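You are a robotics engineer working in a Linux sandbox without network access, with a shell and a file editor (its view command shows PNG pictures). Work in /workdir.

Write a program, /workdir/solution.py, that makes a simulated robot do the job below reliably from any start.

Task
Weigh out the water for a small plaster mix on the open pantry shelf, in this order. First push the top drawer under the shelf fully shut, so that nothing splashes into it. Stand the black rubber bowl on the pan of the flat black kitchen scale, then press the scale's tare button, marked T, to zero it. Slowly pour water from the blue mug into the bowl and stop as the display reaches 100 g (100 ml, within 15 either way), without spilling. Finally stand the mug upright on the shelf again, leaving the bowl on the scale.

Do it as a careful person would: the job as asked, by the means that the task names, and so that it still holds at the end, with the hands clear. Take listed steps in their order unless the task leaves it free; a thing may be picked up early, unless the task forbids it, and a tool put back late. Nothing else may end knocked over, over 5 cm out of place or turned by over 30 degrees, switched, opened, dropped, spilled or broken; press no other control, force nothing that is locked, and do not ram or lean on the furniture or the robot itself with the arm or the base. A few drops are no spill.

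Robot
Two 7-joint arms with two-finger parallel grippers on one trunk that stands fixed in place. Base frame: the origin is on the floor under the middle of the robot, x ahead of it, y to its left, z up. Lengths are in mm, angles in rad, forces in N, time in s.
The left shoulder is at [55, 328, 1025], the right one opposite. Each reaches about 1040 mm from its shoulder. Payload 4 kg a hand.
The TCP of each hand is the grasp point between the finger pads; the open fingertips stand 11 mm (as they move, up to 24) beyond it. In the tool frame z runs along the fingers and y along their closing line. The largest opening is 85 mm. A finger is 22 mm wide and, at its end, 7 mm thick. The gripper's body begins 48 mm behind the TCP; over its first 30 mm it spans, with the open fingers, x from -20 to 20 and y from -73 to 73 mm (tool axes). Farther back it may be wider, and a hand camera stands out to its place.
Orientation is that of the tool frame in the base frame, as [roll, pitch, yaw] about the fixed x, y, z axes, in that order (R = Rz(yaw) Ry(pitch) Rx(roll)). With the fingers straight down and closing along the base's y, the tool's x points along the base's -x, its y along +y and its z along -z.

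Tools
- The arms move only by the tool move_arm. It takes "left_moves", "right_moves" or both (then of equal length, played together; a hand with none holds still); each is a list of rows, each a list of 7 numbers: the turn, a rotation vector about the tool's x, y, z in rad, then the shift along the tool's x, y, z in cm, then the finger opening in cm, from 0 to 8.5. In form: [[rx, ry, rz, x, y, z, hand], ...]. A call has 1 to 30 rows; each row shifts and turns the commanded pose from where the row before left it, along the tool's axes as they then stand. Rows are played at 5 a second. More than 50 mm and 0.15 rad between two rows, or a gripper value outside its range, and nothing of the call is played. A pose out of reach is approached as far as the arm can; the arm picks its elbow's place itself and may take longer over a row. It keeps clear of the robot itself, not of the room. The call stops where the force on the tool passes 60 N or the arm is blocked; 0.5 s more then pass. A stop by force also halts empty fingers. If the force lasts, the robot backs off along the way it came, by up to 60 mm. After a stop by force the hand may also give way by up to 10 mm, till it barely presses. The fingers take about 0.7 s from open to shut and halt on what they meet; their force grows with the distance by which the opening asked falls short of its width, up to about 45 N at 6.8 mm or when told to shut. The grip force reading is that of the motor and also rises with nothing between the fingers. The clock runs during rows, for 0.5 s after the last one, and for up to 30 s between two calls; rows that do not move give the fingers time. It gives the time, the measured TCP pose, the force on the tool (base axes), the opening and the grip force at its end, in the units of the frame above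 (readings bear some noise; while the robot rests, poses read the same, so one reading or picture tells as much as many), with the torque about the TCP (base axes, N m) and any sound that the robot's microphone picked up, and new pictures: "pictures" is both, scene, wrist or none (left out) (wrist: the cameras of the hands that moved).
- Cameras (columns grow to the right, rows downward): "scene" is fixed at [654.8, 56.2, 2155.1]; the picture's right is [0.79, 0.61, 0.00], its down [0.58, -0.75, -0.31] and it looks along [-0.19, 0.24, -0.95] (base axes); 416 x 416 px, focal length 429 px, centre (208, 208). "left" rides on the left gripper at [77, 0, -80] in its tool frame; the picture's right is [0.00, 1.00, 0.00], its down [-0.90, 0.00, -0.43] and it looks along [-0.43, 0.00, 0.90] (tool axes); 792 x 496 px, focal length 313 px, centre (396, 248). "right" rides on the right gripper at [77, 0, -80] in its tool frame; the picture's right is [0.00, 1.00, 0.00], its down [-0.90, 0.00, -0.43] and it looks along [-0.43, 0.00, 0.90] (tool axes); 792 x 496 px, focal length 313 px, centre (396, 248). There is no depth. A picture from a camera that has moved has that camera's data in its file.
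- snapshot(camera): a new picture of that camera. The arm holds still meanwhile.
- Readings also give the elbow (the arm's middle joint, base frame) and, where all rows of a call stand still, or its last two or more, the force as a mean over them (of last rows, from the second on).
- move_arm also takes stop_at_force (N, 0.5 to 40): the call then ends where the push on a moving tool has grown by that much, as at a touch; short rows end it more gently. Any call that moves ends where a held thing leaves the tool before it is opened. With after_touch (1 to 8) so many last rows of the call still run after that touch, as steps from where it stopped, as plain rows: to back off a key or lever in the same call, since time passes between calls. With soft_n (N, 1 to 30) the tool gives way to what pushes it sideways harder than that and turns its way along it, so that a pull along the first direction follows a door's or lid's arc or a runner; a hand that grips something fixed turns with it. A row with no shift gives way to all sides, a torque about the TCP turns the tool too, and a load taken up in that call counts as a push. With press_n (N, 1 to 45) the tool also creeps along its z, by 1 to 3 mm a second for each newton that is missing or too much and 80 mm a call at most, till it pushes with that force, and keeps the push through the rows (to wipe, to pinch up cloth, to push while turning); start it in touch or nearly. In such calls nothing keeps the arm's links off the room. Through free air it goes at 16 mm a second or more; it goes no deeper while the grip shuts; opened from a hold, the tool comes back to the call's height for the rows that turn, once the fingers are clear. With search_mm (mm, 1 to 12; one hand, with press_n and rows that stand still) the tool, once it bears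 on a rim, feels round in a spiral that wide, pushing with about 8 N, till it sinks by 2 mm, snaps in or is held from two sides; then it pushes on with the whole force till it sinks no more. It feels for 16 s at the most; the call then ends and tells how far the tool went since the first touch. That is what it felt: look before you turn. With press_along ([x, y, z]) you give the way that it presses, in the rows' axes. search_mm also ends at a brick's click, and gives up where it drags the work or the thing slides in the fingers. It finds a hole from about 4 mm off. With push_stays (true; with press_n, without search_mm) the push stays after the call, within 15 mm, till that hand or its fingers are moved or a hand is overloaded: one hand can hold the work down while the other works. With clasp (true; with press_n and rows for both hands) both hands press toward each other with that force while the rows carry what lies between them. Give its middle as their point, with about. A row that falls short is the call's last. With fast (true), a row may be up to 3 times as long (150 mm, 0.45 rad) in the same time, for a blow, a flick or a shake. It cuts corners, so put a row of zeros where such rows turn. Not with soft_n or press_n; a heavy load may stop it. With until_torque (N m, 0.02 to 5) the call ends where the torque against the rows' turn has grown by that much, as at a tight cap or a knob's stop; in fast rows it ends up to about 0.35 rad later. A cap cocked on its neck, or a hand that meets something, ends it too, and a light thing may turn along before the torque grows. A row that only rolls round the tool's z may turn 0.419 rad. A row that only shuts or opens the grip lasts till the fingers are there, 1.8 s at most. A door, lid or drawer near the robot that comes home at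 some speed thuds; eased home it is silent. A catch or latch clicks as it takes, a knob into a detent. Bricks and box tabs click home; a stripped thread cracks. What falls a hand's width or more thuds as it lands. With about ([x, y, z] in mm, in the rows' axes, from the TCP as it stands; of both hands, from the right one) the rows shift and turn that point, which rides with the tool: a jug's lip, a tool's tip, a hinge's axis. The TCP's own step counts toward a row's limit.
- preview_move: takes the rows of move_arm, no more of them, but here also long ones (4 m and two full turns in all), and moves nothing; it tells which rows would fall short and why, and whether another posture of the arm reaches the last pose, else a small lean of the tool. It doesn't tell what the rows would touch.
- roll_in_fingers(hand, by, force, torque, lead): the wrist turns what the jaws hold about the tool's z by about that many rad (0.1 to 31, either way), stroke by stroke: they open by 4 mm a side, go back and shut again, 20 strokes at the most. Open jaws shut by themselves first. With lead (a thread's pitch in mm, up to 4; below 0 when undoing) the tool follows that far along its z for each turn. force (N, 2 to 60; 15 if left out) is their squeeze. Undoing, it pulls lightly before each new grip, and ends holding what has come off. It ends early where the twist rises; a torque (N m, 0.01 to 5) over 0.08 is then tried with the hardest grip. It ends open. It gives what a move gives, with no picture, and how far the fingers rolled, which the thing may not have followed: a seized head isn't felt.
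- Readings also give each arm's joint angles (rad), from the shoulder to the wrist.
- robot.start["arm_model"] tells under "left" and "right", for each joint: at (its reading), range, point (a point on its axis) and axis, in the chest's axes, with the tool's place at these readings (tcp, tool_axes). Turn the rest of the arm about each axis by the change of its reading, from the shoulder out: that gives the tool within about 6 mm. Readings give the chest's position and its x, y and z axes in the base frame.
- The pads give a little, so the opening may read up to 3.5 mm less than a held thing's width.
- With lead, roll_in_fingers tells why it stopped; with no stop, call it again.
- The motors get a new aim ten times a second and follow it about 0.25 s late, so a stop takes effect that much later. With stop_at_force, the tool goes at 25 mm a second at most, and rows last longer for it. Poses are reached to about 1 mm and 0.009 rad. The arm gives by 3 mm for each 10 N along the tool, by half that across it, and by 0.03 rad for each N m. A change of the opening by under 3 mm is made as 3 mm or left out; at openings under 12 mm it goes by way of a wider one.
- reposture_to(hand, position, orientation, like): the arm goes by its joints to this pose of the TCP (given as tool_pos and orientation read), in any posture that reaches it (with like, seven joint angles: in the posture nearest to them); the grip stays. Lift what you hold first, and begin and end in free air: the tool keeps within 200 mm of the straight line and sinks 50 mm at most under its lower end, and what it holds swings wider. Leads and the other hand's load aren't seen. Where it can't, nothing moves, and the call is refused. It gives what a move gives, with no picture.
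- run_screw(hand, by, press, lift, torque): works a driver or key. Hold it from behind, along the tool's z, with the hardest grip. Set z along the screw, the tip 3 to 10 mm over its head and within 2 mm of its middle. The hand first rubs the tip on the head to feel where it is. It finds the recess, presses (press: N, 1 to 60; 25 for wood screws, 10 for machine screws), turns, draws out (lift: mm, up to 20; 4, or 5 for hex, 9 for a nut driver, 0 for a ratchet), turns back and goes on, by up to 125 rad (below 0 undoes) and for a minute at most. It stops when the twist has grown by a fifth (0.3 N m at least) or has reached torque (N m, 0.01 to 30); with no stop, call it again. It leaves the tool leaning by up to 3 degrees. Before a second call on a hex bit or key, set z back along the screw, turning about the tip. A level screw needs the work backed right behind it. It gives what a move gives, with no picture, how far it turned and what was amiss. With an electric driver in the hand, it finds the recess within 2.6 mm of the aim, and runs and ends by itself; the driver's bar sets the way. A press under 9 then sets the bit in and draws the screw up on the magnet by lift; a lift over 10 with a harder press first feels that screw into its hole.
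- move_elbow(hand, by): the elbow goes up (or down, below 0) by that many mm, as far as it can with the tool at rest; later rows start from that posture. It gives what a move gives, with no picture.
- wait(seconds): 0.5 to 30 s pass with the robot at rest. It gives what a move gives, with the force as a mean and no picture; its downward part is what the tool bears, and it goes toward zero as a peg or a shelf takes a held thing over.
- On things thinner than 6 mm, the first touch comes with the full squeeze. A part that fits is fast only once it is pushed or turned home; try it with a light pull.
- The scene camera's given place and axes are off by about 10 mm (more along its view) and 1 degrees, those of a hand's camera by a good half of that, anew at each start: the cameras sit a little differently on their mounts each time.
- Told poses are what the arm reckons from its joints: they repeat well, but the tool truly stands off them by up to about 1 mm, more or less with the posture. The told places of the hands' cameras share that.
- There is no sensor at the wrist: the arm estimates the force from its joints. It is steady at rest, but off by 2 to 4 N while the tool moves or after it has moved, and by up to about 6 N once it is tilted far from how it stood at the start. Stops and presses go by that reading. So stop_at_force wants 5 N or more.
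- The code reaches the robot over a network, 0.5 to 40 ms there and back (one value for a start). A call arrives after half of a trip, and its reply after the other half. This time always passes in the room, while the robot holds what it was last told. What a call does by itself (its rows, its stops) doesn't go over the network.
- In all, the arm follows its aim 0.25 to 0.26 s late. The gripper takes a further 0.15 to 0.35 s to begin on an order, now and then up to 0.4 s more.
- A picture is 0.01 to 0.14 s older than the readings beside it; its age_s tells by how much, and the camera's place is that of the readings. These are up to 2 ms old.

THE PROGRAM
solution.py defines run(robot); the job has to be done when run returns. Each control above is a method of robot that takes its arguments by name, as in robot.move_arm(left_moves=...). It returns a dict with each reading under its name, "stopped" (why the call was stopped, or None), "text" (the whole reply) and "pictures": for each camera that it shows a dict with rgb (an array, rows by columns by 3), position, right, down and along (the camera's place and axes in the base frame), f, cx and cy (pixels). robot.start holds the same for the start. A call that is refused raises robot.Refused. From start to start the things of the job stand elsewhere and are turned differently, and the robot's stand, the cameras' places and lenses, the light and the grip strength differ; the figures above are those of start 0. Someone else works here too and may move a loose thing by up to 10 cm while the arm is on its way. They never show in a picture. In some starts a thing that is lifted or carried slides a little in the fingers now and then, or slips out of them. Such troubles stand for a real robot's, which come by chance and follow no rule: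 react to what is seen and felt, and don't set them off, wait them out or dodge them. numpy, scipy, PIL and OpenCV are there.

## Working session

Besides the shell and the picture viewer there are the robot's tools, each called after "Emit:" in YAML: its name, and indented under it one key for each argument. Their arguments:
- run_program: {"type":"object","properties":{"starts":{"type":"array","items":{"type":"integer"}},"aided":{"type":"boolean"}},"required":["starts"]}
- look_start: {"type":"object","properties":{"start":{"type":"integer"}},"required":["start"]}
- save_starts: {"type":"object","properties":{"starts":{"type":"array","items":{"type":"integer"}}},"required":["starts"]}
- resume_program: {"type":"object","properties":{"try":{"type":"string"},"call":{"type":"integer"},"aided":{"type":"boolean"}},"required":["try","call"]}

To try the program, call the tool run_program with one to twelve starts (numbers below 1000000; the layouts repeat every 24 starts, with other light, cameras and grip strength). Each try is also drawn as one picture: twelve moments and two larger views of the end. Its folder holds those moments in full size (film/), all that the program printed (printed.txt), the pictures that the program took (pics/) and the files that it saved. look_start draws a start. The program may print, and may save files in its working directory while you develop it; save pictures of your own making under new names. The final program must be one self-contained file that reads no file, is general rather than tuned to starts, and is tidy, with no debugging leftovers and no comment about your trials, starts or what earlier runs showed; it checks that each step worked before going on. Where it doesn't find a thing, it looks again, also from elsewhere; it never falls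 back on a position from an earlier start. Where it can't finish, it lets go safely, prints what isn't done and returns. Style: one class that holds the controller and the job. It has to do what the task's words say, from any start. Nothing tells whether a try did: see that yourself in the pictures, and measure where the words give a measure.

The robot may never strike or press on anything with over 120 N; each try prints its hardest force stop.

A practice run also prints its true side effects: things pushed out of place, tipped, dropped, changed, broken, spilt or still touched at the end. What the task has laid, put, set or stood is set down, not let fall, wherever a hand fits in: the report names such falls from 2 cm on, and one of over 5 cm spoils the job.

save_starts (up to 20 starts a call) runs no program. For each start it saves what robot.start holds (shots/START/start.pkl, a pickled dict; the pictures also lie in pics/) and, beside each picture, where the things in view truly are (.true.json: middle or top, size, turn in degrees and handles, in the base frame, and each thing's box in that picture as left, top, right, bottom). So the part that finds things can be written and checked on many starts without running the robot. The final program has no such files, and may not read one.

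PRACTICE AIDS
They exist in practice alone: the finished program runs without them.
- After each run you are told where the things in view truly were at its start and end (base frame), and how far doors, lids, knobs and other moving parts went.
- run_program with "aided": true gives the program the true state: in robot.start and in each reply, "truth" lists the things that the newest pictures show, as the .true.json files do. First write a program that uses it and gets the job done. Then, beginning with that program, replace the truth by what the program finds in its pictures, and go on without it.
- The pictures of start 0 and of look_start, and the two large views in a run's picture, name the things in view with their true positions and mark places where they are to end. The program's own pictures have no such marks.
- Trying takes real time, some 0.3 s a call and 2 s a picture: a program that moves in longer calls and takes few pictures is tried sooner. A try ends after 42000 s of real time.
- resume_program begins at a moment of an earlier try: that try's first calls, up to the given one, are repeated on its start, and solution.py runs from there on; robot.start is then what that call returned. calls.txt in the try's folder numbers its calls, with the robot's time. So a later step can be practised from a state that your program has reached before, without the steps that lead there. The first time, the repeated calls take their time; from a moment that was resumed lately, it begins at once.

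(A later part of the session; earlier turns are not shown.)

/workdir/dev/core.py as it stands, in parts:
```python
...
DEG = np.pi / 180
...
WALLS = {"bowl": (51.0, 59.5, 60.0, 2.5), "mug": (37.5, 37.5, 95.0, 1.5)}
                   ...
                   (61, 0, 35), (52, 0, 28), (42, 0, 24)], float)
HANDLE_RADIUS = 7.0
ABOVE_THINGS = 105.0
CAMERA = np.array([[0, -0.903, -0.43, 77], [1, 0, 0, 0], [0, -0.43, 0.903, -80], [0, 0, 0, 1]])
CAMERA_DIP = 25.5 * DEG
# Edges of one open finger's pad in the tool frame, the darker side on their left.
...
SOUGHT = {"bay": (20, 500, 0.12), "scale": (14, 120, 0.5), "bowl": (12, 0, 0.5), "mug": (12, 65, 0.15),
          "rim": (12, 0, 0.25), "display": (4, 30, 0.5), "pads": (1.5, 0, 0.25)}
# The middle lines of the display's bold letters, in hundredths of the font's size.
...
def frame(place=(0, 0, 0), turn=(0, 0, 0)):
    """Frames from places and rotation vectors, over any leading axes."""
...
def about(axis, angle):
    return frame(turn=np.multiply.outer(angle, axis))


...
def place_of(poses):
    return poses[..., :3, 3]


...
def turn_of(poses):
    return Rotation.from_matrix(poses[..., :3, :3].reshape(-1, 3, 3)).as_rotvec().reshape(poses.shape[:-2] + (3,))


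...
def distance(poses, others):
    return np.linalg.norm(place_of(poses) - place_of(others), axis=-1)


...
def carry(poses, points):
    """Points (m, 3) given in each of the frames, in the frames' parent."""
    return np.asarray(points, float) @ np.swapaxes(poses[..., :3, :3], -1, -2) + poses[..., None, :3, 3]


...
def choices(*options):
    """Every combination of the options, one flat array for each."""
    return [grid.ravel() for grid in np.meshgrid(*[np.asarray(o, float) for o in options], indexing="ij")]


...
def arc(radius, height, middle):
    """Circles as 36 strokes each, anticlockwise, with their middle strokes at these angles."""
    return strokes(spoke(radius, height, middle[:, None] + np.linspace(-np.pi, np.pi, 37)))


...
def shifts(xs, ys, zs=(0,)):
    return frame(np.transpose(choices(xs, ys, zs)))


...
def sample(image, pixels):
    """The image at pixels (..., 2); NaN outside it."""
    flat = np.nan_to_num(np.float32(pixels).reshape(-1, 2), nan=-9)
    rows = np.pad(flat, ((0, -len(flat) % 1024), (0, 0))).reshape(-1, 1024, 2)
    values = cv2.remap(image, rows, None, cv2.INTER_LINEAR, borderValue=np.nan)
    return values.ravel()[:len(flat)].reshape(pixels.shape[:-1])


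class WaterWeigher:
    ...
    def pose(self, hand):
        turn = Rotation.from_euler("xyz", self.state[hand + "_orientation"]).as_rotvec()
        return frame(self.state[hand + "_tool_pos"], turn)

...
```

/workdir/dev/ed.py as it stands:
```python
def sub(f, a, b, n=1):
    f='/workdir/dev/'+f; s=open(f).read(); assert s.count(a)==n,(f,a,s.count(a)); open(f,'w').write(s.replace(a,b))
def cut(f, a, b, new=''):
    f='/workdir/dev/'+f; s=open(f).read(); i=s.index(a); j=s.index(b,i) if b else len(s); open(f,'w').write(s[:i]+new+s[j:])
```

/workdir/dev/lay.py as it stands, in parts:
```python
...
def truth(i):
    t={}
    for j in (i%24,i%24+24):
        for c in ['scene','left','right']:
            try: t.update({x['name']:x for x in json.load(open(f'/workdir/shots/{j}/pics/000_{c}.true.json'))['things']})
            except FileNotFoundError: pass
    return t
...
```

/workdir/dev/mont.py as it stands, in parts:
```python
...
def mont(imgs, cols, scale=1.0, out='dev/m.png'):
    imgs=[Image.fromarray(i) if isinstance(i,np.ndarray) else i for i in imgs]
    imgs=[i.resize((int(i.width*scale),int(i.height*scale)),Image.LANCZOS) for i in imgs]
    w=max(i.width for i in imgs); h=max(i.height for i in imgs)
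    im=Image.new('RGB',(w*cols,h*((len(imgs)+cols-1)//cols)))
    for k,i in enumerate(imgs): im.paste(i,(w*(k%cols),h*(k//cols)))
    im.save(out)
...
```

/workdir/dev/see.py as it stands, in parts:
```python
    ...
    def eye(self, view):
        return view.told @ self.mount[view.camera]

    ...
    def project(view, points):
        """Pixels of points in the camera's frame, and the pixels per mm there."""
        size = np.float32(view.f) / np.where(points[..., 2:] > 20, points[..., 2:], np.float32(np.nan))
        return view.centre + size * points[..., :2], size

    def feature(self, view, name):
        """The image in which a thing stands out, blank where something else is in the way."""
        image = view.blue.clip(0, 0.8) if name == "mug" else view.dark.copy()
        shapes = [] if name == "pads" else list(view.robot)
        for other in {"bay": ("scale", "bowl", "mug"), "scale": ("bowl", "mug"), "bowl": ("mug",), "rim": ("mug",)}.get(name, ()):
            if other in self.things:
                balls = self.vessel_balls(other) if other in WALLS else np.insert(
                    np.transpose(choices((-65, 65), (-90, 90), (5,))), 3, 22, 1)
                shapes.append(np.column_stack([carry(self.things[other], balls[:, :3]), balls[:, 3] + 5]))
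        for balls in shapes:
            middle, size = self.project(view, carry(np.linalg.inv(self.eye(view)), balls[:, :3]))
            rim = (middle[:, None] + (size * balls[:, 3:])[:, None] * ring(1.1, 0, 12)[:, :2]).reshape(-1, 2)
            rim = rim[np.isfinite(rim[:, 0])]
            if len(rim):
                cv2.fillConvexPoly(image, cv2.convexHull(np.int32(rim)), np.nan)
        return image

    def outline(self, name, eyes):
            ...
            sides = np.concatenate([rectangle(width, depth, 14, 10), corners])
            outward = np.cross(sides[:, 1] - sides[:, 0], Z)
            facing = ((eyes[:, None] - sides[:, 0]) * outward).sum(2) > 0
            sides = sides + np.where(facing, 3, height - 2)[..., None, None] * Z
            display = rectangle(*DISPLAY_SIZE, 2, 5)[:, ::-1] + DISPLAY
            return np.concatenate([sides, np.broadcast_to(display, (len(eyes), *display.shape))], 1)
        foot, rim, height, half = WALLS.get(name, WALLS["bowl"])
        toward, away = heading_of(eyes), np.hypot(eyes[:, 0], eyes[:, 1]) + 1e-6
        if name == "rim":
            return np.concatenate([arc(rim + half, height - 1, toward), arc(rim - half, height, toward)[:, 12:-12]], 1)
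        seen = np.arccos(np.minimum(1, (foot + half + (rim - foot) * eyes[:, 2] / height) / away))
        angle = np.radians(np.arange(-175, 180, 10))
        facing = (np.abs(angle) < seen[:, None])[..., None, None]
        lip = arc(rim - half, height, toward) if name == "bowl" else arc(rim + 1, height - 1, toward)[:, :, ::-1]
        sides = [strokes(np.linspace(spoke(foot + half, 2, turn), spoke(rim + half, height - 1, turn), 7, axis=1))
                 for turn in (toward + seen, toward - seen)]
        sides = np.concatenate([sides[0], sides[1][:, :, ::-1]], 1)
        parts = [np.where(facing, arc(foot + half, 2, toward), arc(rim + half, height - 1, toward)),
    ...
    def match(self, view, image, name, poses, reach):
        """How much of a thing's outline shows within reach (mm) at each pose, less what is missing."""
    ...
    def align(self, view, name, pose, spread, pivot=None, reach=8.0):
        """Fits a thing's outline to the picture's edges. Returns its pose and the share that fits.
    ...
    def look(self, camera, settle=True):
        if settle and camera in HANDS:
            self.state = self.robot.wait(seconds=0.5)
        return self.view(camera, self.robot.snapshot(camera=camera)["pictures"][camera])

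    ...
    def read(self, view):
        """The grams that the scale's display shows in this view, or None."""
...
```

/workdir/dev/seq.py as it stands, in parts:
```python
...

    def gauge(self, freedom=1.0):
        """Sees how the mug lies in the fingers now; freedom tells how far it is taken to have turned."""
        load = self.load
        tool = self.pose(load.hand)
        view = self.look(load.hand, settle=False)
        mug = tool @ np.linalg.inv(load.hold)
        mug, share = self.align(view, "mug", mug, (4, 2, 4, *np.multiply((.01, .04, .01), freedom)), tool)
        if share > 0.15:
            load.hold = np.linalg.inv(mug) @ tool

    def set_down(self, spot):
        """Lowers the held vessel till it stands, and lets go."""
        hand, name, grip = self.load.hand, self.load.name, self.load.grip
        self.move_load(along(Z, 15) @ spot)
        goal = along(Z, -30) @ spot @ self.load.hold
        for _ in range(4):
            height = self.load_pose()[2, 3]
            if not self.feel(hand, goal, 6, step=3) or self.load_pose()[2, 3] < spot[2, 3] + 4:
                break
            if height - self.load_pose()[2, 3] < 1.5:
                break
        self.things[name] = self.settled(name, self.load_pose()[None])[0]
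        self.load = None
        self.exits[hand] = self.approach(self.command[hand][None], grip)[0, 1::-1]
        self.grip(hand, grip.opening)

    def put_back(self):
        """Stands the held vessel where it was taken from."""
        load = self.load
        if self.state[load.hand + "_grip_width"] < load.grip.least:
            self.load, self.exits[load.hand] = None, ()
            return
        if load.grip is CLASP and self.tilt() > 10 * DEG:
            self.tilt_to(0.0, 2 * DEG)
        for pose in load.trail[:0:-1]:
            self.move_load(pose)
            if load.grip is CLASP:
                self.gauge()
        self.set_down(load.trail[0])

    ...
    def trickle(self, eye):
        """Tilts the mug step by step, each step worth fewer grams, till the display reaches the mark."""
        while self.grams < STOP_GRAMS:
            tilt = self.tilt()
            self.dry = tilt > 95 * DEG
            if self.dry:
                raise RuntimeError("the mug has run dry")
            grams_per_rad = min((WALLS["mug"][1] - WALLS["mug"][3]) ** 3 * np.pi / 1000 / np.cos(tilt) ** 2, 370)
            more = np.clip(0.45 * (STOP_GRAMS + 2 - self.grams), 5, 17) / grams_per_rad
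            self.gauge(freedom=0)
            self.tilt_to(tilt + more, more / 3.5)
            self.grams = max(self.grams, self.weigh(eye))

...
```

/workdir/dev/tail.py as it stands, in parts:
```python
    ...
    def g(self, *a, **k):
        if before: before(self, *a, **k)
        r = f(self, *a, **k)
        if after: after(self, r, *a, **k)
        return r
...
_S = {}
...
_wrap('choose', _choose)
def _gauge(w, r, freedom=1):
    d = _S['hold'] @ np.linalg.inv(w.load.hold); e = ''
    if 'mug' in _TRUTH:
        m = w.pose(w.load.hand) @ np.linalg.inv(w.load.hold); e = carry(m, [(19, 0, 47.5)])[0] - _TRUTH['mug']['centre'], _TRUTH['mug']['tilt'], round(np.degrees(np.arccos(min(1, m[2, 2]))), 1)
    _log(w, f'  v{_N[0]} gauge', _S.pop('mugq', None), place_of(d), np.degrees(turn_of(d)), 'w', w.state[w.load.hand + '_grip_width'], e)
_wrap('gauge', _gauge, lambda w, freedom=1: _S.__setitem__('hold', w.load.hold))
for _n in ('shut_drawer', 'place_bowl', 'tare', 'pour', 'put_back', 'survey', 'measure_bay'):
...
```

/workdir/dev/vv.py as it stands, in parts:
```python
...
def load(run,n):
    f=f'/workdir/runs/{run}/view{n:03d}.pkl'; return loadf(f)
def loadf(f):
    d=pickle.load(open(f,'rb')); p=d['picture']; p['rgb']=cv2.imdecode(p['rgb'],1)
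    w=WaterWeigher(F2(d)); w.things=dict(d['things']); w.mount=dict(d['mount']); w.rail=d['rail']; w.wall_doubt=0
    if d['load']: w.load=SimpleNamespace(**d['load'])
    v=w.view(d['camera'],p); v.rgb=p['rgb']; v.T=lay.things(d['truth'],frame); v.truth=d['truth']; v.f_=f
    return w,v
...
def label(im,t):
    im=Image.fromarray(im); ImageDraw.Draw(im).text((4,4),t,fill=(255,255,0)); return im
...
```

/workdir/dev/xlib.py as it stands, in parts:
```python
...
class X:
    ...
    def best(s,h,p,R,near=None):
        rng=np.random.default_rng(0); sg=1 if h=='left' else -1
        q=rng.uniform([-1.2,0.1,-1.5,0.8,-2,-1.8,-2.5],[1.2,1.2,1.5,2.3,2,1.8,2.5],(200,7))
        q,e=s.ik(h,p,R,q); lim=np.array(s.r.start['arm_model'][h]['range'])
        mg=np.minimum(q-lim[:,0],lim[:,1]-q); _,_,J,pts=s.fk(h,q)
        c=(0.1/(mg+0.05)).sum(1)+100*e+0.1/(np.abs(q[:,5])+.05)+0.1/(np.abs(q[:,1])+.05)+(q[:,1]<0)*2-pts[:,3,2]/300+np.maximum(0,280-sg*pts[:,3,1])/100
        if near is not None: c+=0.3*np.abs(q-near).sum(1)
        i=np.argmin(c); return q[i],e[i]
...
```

View /workdir/dev/m.png

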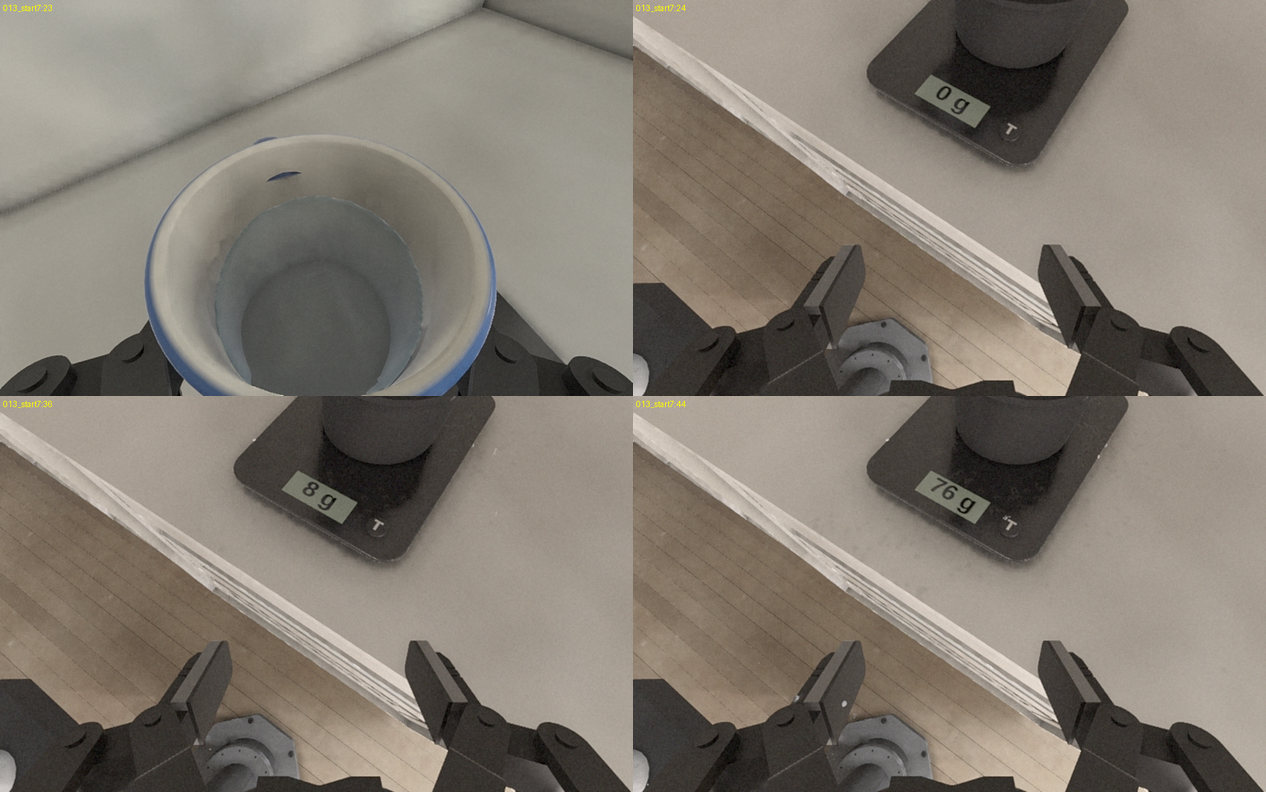

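```bash
cd /workdir; cat > dev/g6.py <<'EOF'
exec(open('/workdir/dev/vv.py').read().split("if __name__")[0])
def gauge_views(run):
    for f in sorted(glob.glob(f'/workdir/runs/{run}/view*.pkl')):
        d=pickle.load(open(f,'rb'))
        if d['load'] and d['camera']==d['load']['hand'] and d['load']['name']=='mug' and 'aside' in d['load']: yield f
def tilt(M): return np.degrees(np.arccos(min(1,M[2,2])))
if sys.argv[0].endswith('g6.py'):
  for run in sys.argv[1:]:
    hold0=None; out=[]
    for f in list(gauge_views(run)):
        w,v=loadf(f); tool=w.pose(v.camera)
        if hold0 is None: hold0=w.load.hold
        M0=tool@np.linalg.inv(hold0)
        rim=frame(carry(M0,[(0,0,95)])[0],turn_of(tool))
        x,z,a=choices(np.arange(-15,16,2.5),np.arange(-15,16,2.5),np.arange(-20,21,4)*DEG)
        P=rim@frame(np.column_stack([x,0*x,z]))@about(Y,a)@np.linalg.inv(rim)@M0
        sc=w.match(v,w.feature(v,'mug'),'mug',P,1.5); M=P[sc.argmax()]
        piv=frame(carry(M,[(0,0,95)])[0],turn_of(tool))
        M,q=w.align(v,'mug',M,(6,2,6,.01,.3,.01),piv,reach=3)
        D=np.linalg.inv(rim)@M@np.linalg.inv(M0)@rim; t=v.truth['mug']
        out.append(f"{f[-7:-4]} t{t['tilt']:3d} b{tilt(M0)-t['tilt']:5.1f} f{tilt(M)-t['tilt']:5.1f} ry{np.degrees(turn_of(D))[1]:5.1f} d{place_of(D).round(0)} e{(carry(M,[(19,0,47.5)])[0]-t['centre']).round(0)} s{sc.max():.2f} q{q:.2f}")
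    print(run,'aside',round(np.degrees(w.load.aside))); print('\n'.join(out[:2]+out[2:-2:4]+out[-2:]))
EOF
python3 dev/g6.py 013_start7 013_start9 013_start4 013_start5 013_start23 013_start11
```

```text
013_start7 aside -40
021 t  0 b  0.2 f  2.4 ry  2.2 d[ 0.  0. -3.] e[1. 2. 3.] s0.21 q0.50
022 t  3 b -1.3 f -2.5 ry  1.2 d[-0.  1. -2.] e[ 1. -0.  2.] s0.21 q0.58
023 t 15 b -1.6 f -2.5 ry  1.2 d[ 0.  0. -2.] e[2. 0. 2.] s0.27 q0.61
031 t 37 b -0.8 f -1.5 ry  0.8 d[ 0.  0. -2.] e[ 1. -1.  1.] s0.32 q0.61
039 t 52 b -0.6 f -1.4 ry  0.8 d[ 0.  0. -2.] e[ 1. -1.  1.] s0.35 q0.55
047 t 62 b -1.0 f -2.1 ry  1.5 d[ 0.  1. -2.] e[ 0. -0.  1.] s0.34 q0.64
052 t  3 b -1.2 f -2.4 ry  1.3 d[-0.  0. -2.] e[ 2. -0.  2.] s0.21 q0.58
053 t  3 b -1.4 f -2.5 ry  1.2 d[ 0.  0. -2.] e[1. 1. 3.] s0.25 q0.53
013_start9 aside 40
027 t  1 b -0.8 f 33.3 ry 34.5 d[-4.  2.  2.] e[28. -0. -7.] s0.35 q0.35
028 t  1 b -0.7 f 34.3 ry 35.7 d[-3.  1.  2.] e[29. -4. -6.] s0.36 q0.32
029 t 13 b -1.0 f 16.0 ry 37.3 d[-3.  2.  2.] e[ 31.  -1. -10.] s0.39 q0.27
037 t 35 b -0.3 f  1.0 ry -1.7 d[ 3.  2. -1.] e[ 2. -1.  4.] s0.34 q0.33
045 t 50 b -0.3 f -7.3 ry  9.6 d[-0.  1. -3.] e[ 4.  0. -2.] s0.34 q0.31
053 t 61 b -0.9 f -8.6 ry 10.3 d[ 0.  1. -3.] e[ 4.  3. -2.] s0.33 q0.33
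061 t 56 b  9.0 f 12.7 ry -4.8 d[6. 1. 0.] e[-5. -1. 12.] s0.36 q0.35
070 t 46 b  8.7 f 10.1 ry -1.6 d[ 5.  2. -0.] e[-3. -2. 11.] s0.37 q0.30
078 t 52 b  8.3 f -0.4 ry 11.7 d[ 1.  1. -3.] e[1. 0. 3.] s0.36 q0.33
086 t 57 b  8.6 f 13.9 ry -6.6 d[6. 1. 1.] e[-6. -0. 12.] s0.36 q0.37
094 t 61 b  8.6 f  9.1 ry -0.7 d[ 5.  1. -0.] e[-3. -1. 10.] s0.37 q0.33
099 t 11 b-10.9 f  0.6 ry 11.6 d[ 3.  2. -3.] e[ 0. -4.  3.] s0.36 q0.38
100 t 11 b-10.7 f  3.2 ry 14.2 d[ 3.  2. -3.] e[ 2. -5.  2.] s0.36 q0.38
013_start4 aside -40
033 t  0 b  0.1 f 21.3 ry 21.4 d[-3.  0. -5.] e[ 9.  3. -3.] s0.38 q0.45
034 t  0 b  0.2 f  1.0 ry -0.8 d[ 2.  1. -1.] e[-2. -1.  2.] s0.41 q0.39
035 t 12 b -0.1 f -0.1 ry -0.5 d[ 2.  1. -1.] e[-2. -1.  3.] s0.39 q0.37
043 t 35 b -0.3 f -1.1 ry  0.8 d[ 2.  2. -1.] e[-1. -2.  2.] s0.40 q0.39
051 t 50 b -0.4 f  4.4 ry -6.2 d[4. 2. 3.] e[-3. -2.  4.] s0.40 q0.34
059 t 60 b -0.2 f -4.3 ry  5.3 d[ 1.  1. -0.] e[ 0. -1. -1.] s0.38 q0.37
067 t  3 b -2.2 f 20.6 ry 22.9 d[-3.  0. -3.] e[ 9.  5. -1.] s0.48 q0.52
068 t  3 b -2.4 f 18.8 ry 21.7 d[-3.  0. -2.] e[ 8.  4. -2.] s0.47 q0.55
013_start5 aside 30
021 t  0 b  0.2 f  9.3 ry  9.1 d[ 1.  0. -2.] e[8. 1. 5.] s0.26 q0.25
022 t  1 b -0.3 f  9.1 ry  9.4 d[ 1. -0. -2.] e[ 8. -3.  5.] s0.28 q0.27
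023 t 11 b  0.2 f -5.1 ry  7.9 d[-3. -2. -3.] e[ 5. -0. -1.] s0.29 q0.24
031 t 34 b  0.1 f  0.7 ry -0.9 d[ 0. -1. -3.] e[-0.  0.  1.] s0.30 q0.48
039 t 49 b  0.0 f  0.7 ry -0.9 d[ 0. -0. -2.] e[1. 1. 1.] s0.32 q0.48
047 t 60 b -0.3 f -0.0 ry -0.5 d[-0. -0. -3.] e[1. 1. 1.] s0.24 q0.41
055 t 64 b -0.0 f  0.4 ry -0.6 d[-0. -1. -3.] e[1. 1. 1.] s0.28 q0.48
060 t  1 b -0.0 f  9.3 ry  9.3 d[ 1. -0. -2.] e[ 7. -3.  5.] s0.30 q0.21
061 t  1 b -0.3 f  8.8 ry  9.1 d[ 1. -0. -2.] e[8. 1. 5.] s0.24 q0.25
013_start23 aside 30
021 t  0 b  0.1 f  3.2 ry -3.1 d[ 1. -0. -1.] e[-1. -1.  3.] s0.40 q0.35
022 t  0 b  0.3 f  5.1 ry -5.4 d[1. 0. 2.] e[-2. -2. -1.] s0.41 q0.28
023 t 14 b  0.5 f  2.0 ry -1.8 d[ 2. -0. -1.] e[ 0. -1.  3.] s0.40 q0.24
031 t 37 b  0.0 f -2.5 ry  2.9 d[-1. -0.  3.] e[-0.  3. -3.] s0.36 q0.26
039 t 52 b  0.3 f -4.0 ry  4.9 d[-0.  0.  1.] e[-3.  5. -2.] s0.39 q0.26
047 t 62 b  0.3 f -0.7 ry  1.2 d[ 0.  0. -0.] e[-2.  3.  0.] s0.40 q0.29
052 t  3 b -0.1 f  2.7 ry -2.9 d[ 1.  0. -1.] e[-1. -2.  3.] s0.40 q0.26
053 t  3 b -0.1 f  2.8 ry -3.0 d[ 1.  0. -1.] e[-1. -2.  2.] s0.41 q0.33
013_start11 aside 60
021 t  0 b  0.3 f  0.8 ry -0.3 d[-0. -0.  1.] e[-1. -1. -1.] s0.42 q0.39
022 t  0 b  0.5 f  1.0 ry  0.3 d[-0. -0.  0.] e[-1. -2. -1.] s0.41 q0.39
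023 t 12 b -0.0 f  0.4 ry -1.0 d[ 1. -1.  0.] e[-1. -1. -0.] s0.41 q0.41
031 t 35 b -0.2 f -0.2 ry -0.1 d[ 0. -1.  0.] e[ 0. -0. -1.] s0.42 q0.39
039 t 50 b -0.1 f -0.8 ry  1.8 d[-1. -1.  0.] e[ 1. -0. -3.] s0.39 q0.41
047 t 61 b -0.5 f -0.0 ry -0.5 d[-0.  1. -0.] e[-0.  1. -2.] s0.37 q0.37
054 t  0 b  0.1 f  0.4 ry  0.2 d[ 0. -0.  0.] e[-1. -2. -2.] s0.41 q0.39
055 t  1 b -0.8 f -0.6 ry -0.3 d[-0.  0.  0.] e[-1. -1. -1.] s0.42 q0.39
```

```bash
cd /workdir; python3 dev/vv.py 3 0.66 013_start9:27,45,61 013_start4:33,51 013_start5:21,47 013_start23:21,47 013_start11:21,47 013_start0:39
```

```text
(no output)
```

View /workdir/dev/m.png

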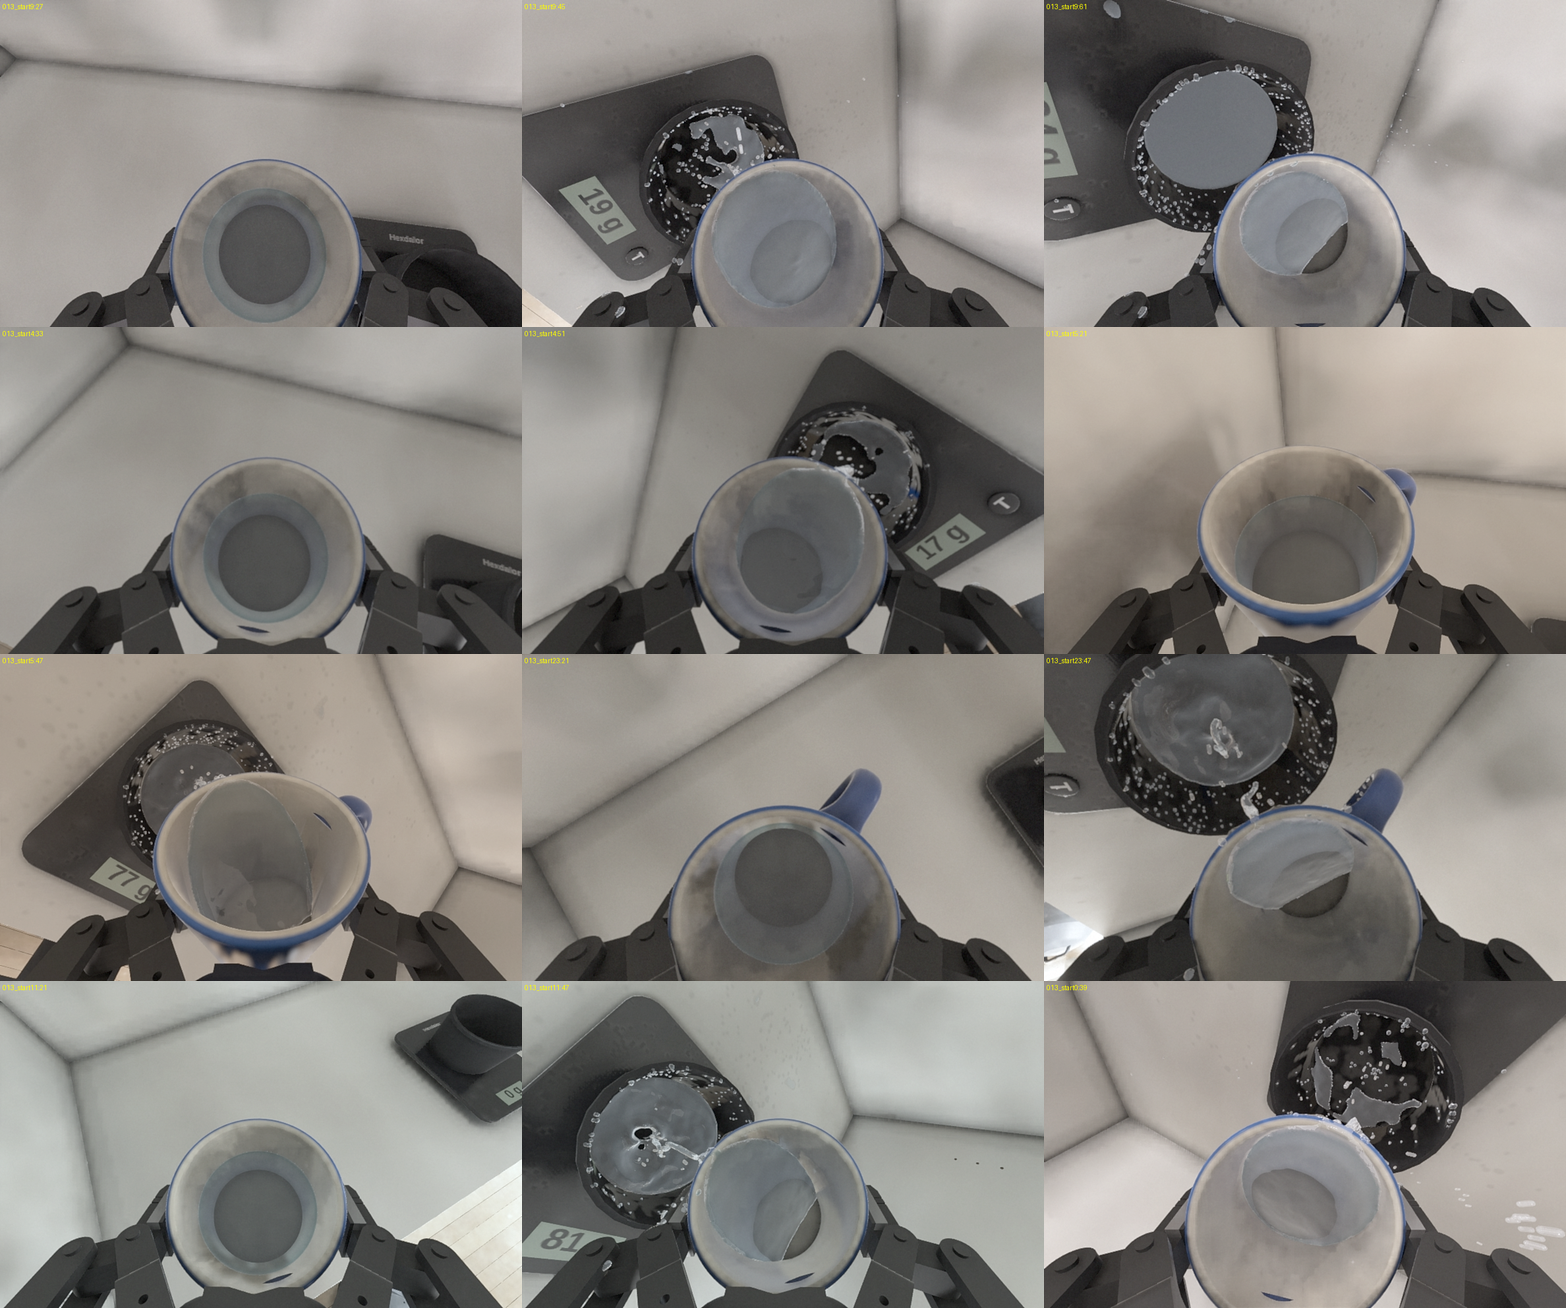

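```bash
cd /workdir; cat > dev/g7.py <<'EOF'
exec(open('/workdir/dev/g6.py').read().split("if sys.argv[0]")[0])
# radial profiles of dark and blue on the rim plane and floor plane, upright views
for run,n in (('013_start11',21),('013_start9',27),('013_start4',33),('013_start23',21),('013_start0',21),('013_start5',21),('013_start8',21)):
    w,v=load(run,n); tool=w.pose(v.camera); M=tool@np.linalg.inv(w.load.hold); E=np.linalg.inv(w.eye(v))@M
    def fit(img,z,r0,sign):
        a=np.arange(0,360,4)*DEG; best=None
        for dx in np.arange(-5,5.1,.5):
          for dy in np.arange(-5,5.1,.5):
            rs=np.arange(r0-4,r0+4,.25); P=np.stack([dx+rs[:,None]*np.cos(a),dy+rs[:,None]*np.sin(a),np.full((len(rs),len(a)),z)],-1)
            I=sample(img,w.project(v,carry(E,P.reshape(-1,3)))[0]).reshape(len(rs),-1); g=np.nanmean(np.clip(sign*(I[:-2]-I[2:]),-.1,.1),1)
            if best is None or g.max()>best[0]: best=(g.max(),dx,dy,rs[1+g.argmax()])
        return np.round(best,2).tolist()
    print(run,'floor z6',fit(v.dark,6,33,1),'rim in',fit(v.blue,94,38,-1),'rim out',fit(v.blue,93,39,1), 'eye',place_of(np.linalg.inv(E)))
EOF
python3 dev/g7.py
```

```text
013_start11 floor z6 [0.09, -3.0, 0.0, 36.5] rim in [0.08, -0.5, 0.0, 37.25] rim out [0.08, -0.5, 0.0, 39.0] eye [ 16.8  -2.6 184.6]
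013_start9 floor z6 [0.06, -1.0, 3.5, 36.5] rim in [0.1, -1.0, 2.0, 39.0] rim out [0.1, -1.0, 2.0, 40.5] eye [  4.6  -1.4 188.3]
013_start4 floor z6 [0.06, -2.5, 0.5, 36.5] rim in [0.08, -1.0, 0.5, 38.5] rim out [0.08, -1.5, 0.5, 40.25] eye [ 18.    1.  180.2]
013_start23 floor z6 [0.06, -2.5, -1.5, 36.5] rim in [0.09, 0.5, 0.5, 37.75] rim out [0.09, 0.0, 0.0, 39.5] eye [ 22.9  17.8 166.2]
013_start0 floor z6 [0.05, 2.0, -0.5, 36.5] rim in [0.1, 1.0, 0.0, 38.25] rim out [0.09, 1.0, 0.0, 40.0] eye [-21.7  -0.7 170.1]
013_start5 floor z6 [0.02, 4.0, 5.0, 36.5] rim in [0.07, -1.5, -2.0, 38.0] rim out [0.05, -1.0, -1.5, 40.25] eye [-27.8 -47.4 153.7]
013_start8 floor z6 [0.08, -1.0, -1.5, 36.5] rim in [0.1, 0.0, 0.0, 38.5] rim out [0.1, -0.5, -0.5, 40.25] eye [  9.5   8.9 189.6]
```

```bash
cd /workdir; python3 - <<'EOF'
s=open('/workdir/dev/g7.py').read()
s=s.replace("(('013_start11',21),('013_start9',27),('013_start4',33),('013_start23',21),('013_start0',21),('013_start5',21),('013_start8',21))","(('013_start11',21),('013_start11',39),('013_start11',47),('013_start11',55),('013_start9',27),('013_start9',45),('013_start4',33),('013_start4',51),('013_start23',21),('013_start0',21),('013_start0',39),('013_start5',21),('013_start8',21))")
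s=s[:s.index("    print(run")]+"    print(run,n,'floor z6',fit(v.dark,6,38,1), 'eye',place_of(np.linalg.inv(E)))\n"
s=s.replace('np.arange(-5,5.1,.5)','np.arange(-8,8.1,1)')
open('/workdir/dev/g7.py','w').write(s)
EOF
python3 dev/g7.py; python3 - <<'EOF'
import sys; sys.argv=['x']
exec(open('/workdir/dev/vv.py').read().split("if __name__")[0])
ims=[]
for run,n in (('013_start11',21),('013_start11',47),('013_start9',61),('013_start23',47),('013_start5',21),('013_start5',47)):
    w,v=load(run,n); c=v.rgb[150:496,220:580].astype(float); c=np.clip((c-np.percentile(c,3))/(np.percentile(c,97)-np.percentile(c,3)),0,1)*255
    ims.append(label(c.astype(np.uint8),f'{run}:{n}'))
mont(ims,3,1.3,'/workdir/dev/m.png')
EOF
```

```text
013_start11 21 floor z6 [0.09, -3.0, 0.0, 36.5] eye [ 16.8  -2.6 184.6]
013_start11 39 floor z6 [0.03, -5.0, -5.0, 41.5] eye [ 18.9  -2.5 185. ]
013_start11 47 floor z6 [0.04, 0.0, 0.0, 34.5] eye [ 19.7  -1.  185.4]
013_start11 55 floor z6 [0.09, -2.0, -1.0, 35.0] eye [ 18.2  -1.8 184.8]
013_start9 27 floor z6 [0.09, -1.0, 3.0, 37.25] eye [  4.6  -1.4 188.3]
013_start9 45 floor z6 [0.02, 0.0, 1.0, 35.75] eye [  6.   -3.4 184.6]
013_start4 33 floor z6 [0.08, -3.0, 0.0, 37.0] eye [ 18.    1.  180.2]
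013_start4 51 floor z6 [0.04, -1.0, -2.0, 35.0] eye [ 20.    1.7 178.1]
013_start23 21 floor z6 [0.07, -2.0, -1.0, 37.0] eye [ 22.9  17.8 166.2]
013_start0 21 floor z6 [0.08, 3.0, 0.0, 37.25] eye [-21.7  -0.7 170.1]
013_start0 39 floor z6 [0.03, -7.0, -8.0, 39.25] eye [-21.7  -2.  168.3]
013_start5 21 floor z6 [0.03, 3.0, 6.0, 37.75] eye [-27.8 -47.4 153.7]
013_start8 21 floor z6 [0.09, -1.0, -1.0, 37.0] eye [  9.5   8.9 189.6]
```

View /workdir/dev/m.png

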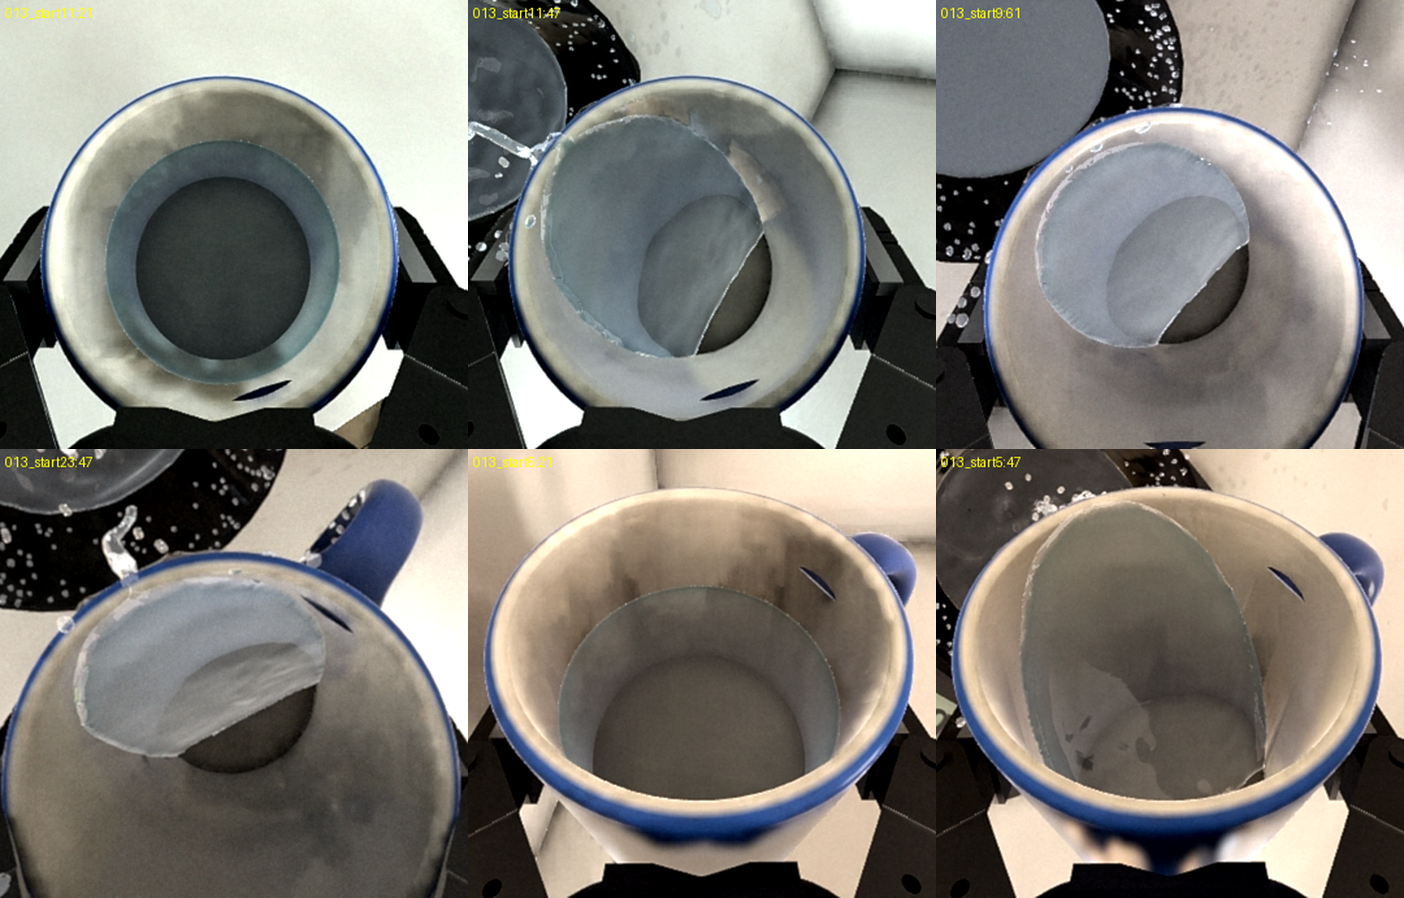

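```bash
cd /workdir; python3 - <<'EOF'
exec(open('/workdir/dev/ed.py').read())
sub('core.py','''"rim": (12, 0, 0.25), "display"''','''"rim": (12, 0, 0.25), "floor": (1.5, 0, 0.15), "display"''')
sub('core.py','''HANDLE_RADIUS = 7.0
''','''HANDLE_RADIUS = 7.0
# The radius and height of the mug's dark floor as it appears under water.
MUG_FLOOR = (34.5, 16.0)
''')
sub('see.py','''        if name == "rim":
            return np.conc''','''        if name == "floor":
            return arc(*MUG_FLOOR, toward)
        if name == "rim":
            return np.conc''')
sub('see.py','''shapes = [] if name == "pads" else list(view.robot)''','''held = name in ("mug", "floor") and self.load and self.load.hand == view.camera
        shapes = [] if name == "pads" or held else list(view.robot)''')
cut('seq.py','    def gauge(self','    def set_down','''    def refit(self, view, name, pose, pivot, moves, spread):
        """The pose after the best of some moves about a pivot, then fitted; and the share that fits."""
        poses = pivot @ moves @ np.linalg.inv(pivot) @ pose
        score = self.match(view, self.feature(view, name), name, poses, 1.5) - distance(poses, pose) / 200
        return self.align(view, name, poses[score.argmax()], spread, pivot, reach=4)

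    def gauge(self):
        """Sees how the mug lies in the fingers: its place by its rim and, unless it is tipped, its lean by its floor."""
        load = self.load
        tool, slides = self.pose(load.hand), np.arange(-14, 15, 2)
        view = self.look(load.hand, settle=False)
        mug = tool @ np.linalg.inv(load.hold)
        mug, share = self.refit(view, "mug", mug, tool, shifts(slides, [0], slides), (4, 2, 4, 0, 0, 0))
        if share < 0.15:
            return
        if self.tilt() < 15 * DEG:
            mouth = frame(carry(mug, [Z * WALLS["mug"][2]])[0], turn_of(tool))
            leaning, share = self.refit(view, "floor", mug, mouth, about(Y, np.arange(-24, 25) * DEG), (0, 1, 0, 0, .1, 0))
            if share > 0.3:
                mug = self.align(view, "mug", leaning, (3, 2, 3, 0, 0, 0), tool, reach=4)[0]
        load.hold = np.linalg.inv(mug) @ tool

''')
sub('seq.py','self.gauge(freedom=0)','self.gauge()')
sub('tail.py','def _gauge(w, r, freedom=1)','def _gauge(w, r)')
sub('tail.py',"lambda w, freedom=1:","lambda w:")
sub('tail.py',"_S.pop('mugq', None), place_of(d)","_S.pop('mugq', None), _S.pop('floorq', None), place_of(d)")
EOF
cat > dev/g8.py <<'EOF'
exec(open('/workdir/dev/g6.py').read().split("if sys.argv[0]")[0])
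rng=np.random.default_rng(0)
for run in sys.argv[1:]:
    hold0=None; out=[]; F=list(gauge_views(run))
    for f in F[:3]+F[5:-2:6]+F[-2:]:
        w,v=loadf(f); tool=w.pose(v.camera); w.look=lambda *a,**k:v
        if hold0 is None: hold0=w.load.hold
        Q=[]; al=w.align
        def align(*a,**k): r=al(*a,**k); Q.append(round(r[1],2)); return r
        w.align=align; res=[]
        for trial in range(3):
            w.load.hold=hold0@frame((rng.uniform(-7,7),0,rng.uniform(-7,7)),(0,rng.uniform(-8,8)*DEG*(w.tilt()<.2),0)) if trial else hold0
            Q.clear(); w.gauge(); M=tool@np.linalg.inv(w.load.hold); t=v.truth['mug']
            res.append(f"{tilt(M)-t['tilt']:5.1f} {np.linalg.norm(carry(M,[(19,0,47.5)])[0]-t['centre']):.0f}")
        out.append(f"{f[-7:-4]} t{t['tilt']:2d} {'|'.join(res)} q{np.array(Q).tolist()}")
    print(run); print('\n'.join(out))
EOF
python3 dev/g8.py 013_start7 013_start9 013_start4 013_start5 013_start23 013_start11 013_start0 013_start8 013_start1 013_start10 013_start13 | pr -2 -t -w 170
```

```text
013_start7									     022 t 0   1.3 2|  2.7 3|  1.9 2 q[0.61, 1.0, 0.63]
021 t 0	  2.5 4|  3.7 5|  2.2 4 q[0.21, 0.36, 0.64]				     023 t12   0.1 1|  0.1 1|  0.1 1 q[0.65, 1.0, 0.65]
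022 t 3	 -1.3 2| -2.4 3|  3.3 7 q[0.28, 0.28]					     029 t30  -0.2 2| -0.2 2| -0.2 2 q[0.63]
023 t15	 -2.8 3| -2.9 3| -2.9 3 q[0.66, 0.47, 0.81]				     041 t53  -0.4 2| -0.4 2| -0.4 2 q[0.65]
029 t32	 -0.7 2| -0.7 2| -0.7 2 q[0.74]						     054 t 0   1.6 3|  2.9 4|  0.2 3 q[0.4, 0.33, 0.65]
041 t55	 -0.9 1| -0.9 1| -0.9 1 q[0.66]						     055 t 1   0.6 2| -0.8 2| -0.2 2 q[0.6, 0.36, 0.61]
052 t 3	 -0.4 2| -1.1 2| -0.8 2 q[0.53, 0.39, 0.57]				     013_start0
053 t 3	 -0.7 2| -0.2 2| -1.1 2 q[0.61, 0.42, 0.52]				     021 t 0   0.3 3|  1.2 4|  0.9 4 q[0.55, 1.0, 0.57]
013_start9									     022 t 1  -0.2 2| -0.4 2| -0.1 2 q[0.57, 0.97, 0.5]
027 t 1	 -0.9 5| -0.5 5| -0.6 5 q[0.52, 1.0, 0.55]				     023 t12   1.6 3|  1.6 3|  1.6 3 q[0.43, 0.97, 0.5]
028 t 1	 -0.7 5|  0.3 5|  0.1 4 q[0.55, 1.0, 0.52]				     029 t30  -0.1 3| -0.1 3| -0.1 3 q[0.48]
029 t13	 -0.5 5| -0.5 5| -0.5 5 q[0.59, 0.56, 0.57]				     041 t52   0.6 3|  0.6 3|  0.6 3 q[0.45]
035 t30	 -0.4 5| -0.4 5| -0.4 5 q[0.57]						     054 t 0   1.3 2|  0.9 2|  0.2 3 q[0.62, 0.44, 0.5]
047 t53	 -0.8 3| -0.8 3| -0.8 3 q[0.57]						     055 t 0   1.3 4|  1.5 4|  0.6 3 q[0.58, 0.39, 0.55]
059 t56	  8.0 9|  8.0 9|  8.0 9 q[0.54]						     013_start8
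072 t47	  8.8 10|  8.8 10|  8.8 10 q[0.57]					     021 t 0   0.6 2|  1.7 2|  1.1 2 q[0.61, 1.0, 0.61]
084 t56	  8.1 10|  8.1 10|  8.1 10 q[0.54]					     022 t 0   0.8 3|  0.8 3|  0.4 4 q[0.67, 1.0, 0.61]
096 t62	  8.7 10|  8.7 10|  8.7 10 q[0.52]					     023 t12  -0.5 3| -0.5 3| -0.5 3 q[0.7, 1.0, 0.67]
099 t11	 -0.0 5| -1.6 6|  0.8 5 q[0.57, 0.42, 0.6]				     029 t30  -1.1 3| -1.1 3| -1.1 3 q[0.7]
100 t11	 -0.2 6| -0.3 6| -1.9 6 q[0.52, 0.5, 0.59]				     041 t52  -0.4 3| -0.4 3| -0.4 3 q[0.67]
013_start4									     053 t64  -0.7 3| -0.7 3| -0.7 3 q[0.67]
033 t 0	  0.3 3|  0.1 3|  2.0 2 q[0.5, 1.0, 0.54]				     058 t 1   1.4 3|  1.4 3|  2.8 2 q[0.66, 0.36, 0.57]
034 t 0	  0.2 3|  1.4 4|  1.9 2 q[0.52, 1.0, 0.57]				     059 t 2  -1.3 4| -0.1 3|  1.5 2 q[0.63, 0.33, 0.61]
035 t12	  0.4 4|  0.4 4|  0.4 4 q[0.57, 1.0, 0.57]				     013_start1
041 t29	  0.4 4|  0.4 4|  0.4 4 q[0.57]						     035 t 0   5.2 8|  5.6 8|  4.8 7 q[0.22, 0.33, 0.21]
053 t52	  0.5 3|  0.5 3|  0.5 3 q[0.59]						     036 t 1   0.1 3|  5.4 11|	3.4 9 q[0.28, 0.14]
067 t 3	  0.6 3| -2.1 5| -0.7 4 q[0.61, 0.5, 0.65]				     037 t12  -0.1 3| -0.1 3| -0.1 3 q[0.36, 0.25]
068 t 3	 -0.0 3| -1.1 4| -2.1 5 q[0.46, 0.53, 0.74]				     043 t30  -0.4 2| -0.4 2| -0.4 2 q[0.41]
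013_start5									     055 t53  -0.3 2| -0.3 2| -0.3 2 q[0.47]
021 t 0	  0.2 2|  6.9 6|  3.1 3 q[0.42, 0.19]					     066 t 1  -0.3 3|  1.2 6|  4.9 5 q[0.25, 0.14]
022 t 1	  1.7 3|  2.6 4|  1.5 3 q[0.35, 0.47, 0.37]				     067 t 1   1.1 1|  7.2 8|  1.2 1 q[0.38, 0.25]
023 t11	 -0.1 2|  4.1 4| -0.1 2 q[0.52, 0.67, 0.46]				     013_start10
029 t29	 -0.0 2| -0.0 2| -0.0 2 q[0.41]						     037 t 0   2.8 4|  3.3 5|  2.6 4 q[0.32, 0.5, 0.32]
041 t52	 -0.2 2| -0.2 2| -0.2 2 q[0.52]						     038 t 0   2.3 2|  4.5 4|  2.2 4 q[0.39, 0.36, 0.23]
053 t64	 -0.5 2| -0.5 2| -0.5 2 q[0.54]						     039 t12  -0.7 3| -0.2 3| -0.7 3 q[0.36, 0.53, 0.27]
060 t 1	 -0.6 2| -0.6 2| -0.7 2 q[0.48, 0.42, 0.52]				     045 t30  -0.2 3| -0.2 3| -0.2 3 q[0.36]
061 t 1	 -0.9 2| -0.0 2| -0.6 2 q[0.38, 0.39, 0.5]				     057 t53  -0.1 3| -0.1 3| -0.1 3 q[0.39]
013_start23									     070 t 1   0.4 2|  0.7 2| -0.6 3 q[0.36, 0.39, 0.41]
021 t 0	  0.7 3|  0.5 3|  0.3 3 q[0.48, 1.0, 0.48]				     071 t 0   0.7 2|  1.2 2|  0.8 2 q[0.5, 0.44, 0.55]
022 t 0	  0.4 3|  1.3 2|  0.9 2 q[0.5, 1.0, 0.41]				     013_start13
023 t14	  3.0 3|  3.0 3|  3.0 3 q[0.37, 0.92, 0.41]				     022 t 0   2.4 2|  2.8 2|  2.9 2 q[0.29, 0.53, 0.44]
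029 t32	  0.2 3|  0.2 3|  0.2 3 q[0.46]						     023 t 1   1.1 3|  0.4 2|  1.7 3 q[0.42, 0.44, 0.58]
041 t55	 -0.0 2| -0.0 2| -0.0 2 q[0.5]						     024 t13  -0.9 2| -0.9 2| -0.9 2 q[0.62, 0.61, 0.57]
052 t 3	  1.0 3|  1.3 3|  1.5 3 q[0.43, 0.44, 0.46]				     030 t30   0.2 2|  0.2 2|  0.2 2 q[0.57]
053 t 3	 -0.7 3| -0.9 3|  0.2 3 q[0.43, 0.47, 0.48]				     042 t53   0.3 1|  0.3 1|  0.3 1 q[0.5]
013_start11									     055 t 0   0.4 2|  0.3 2|  0.8 2 q[0.58, 0.31, 0.68]
021 t 0	  1.0 2|  0.4 2|  0.6 2 q[0.61, 1.0, 0.63]				     056 t 2   0.0 3|  0.3 3| -0.2 2 q[0.3, 0.47, 0.68]
```

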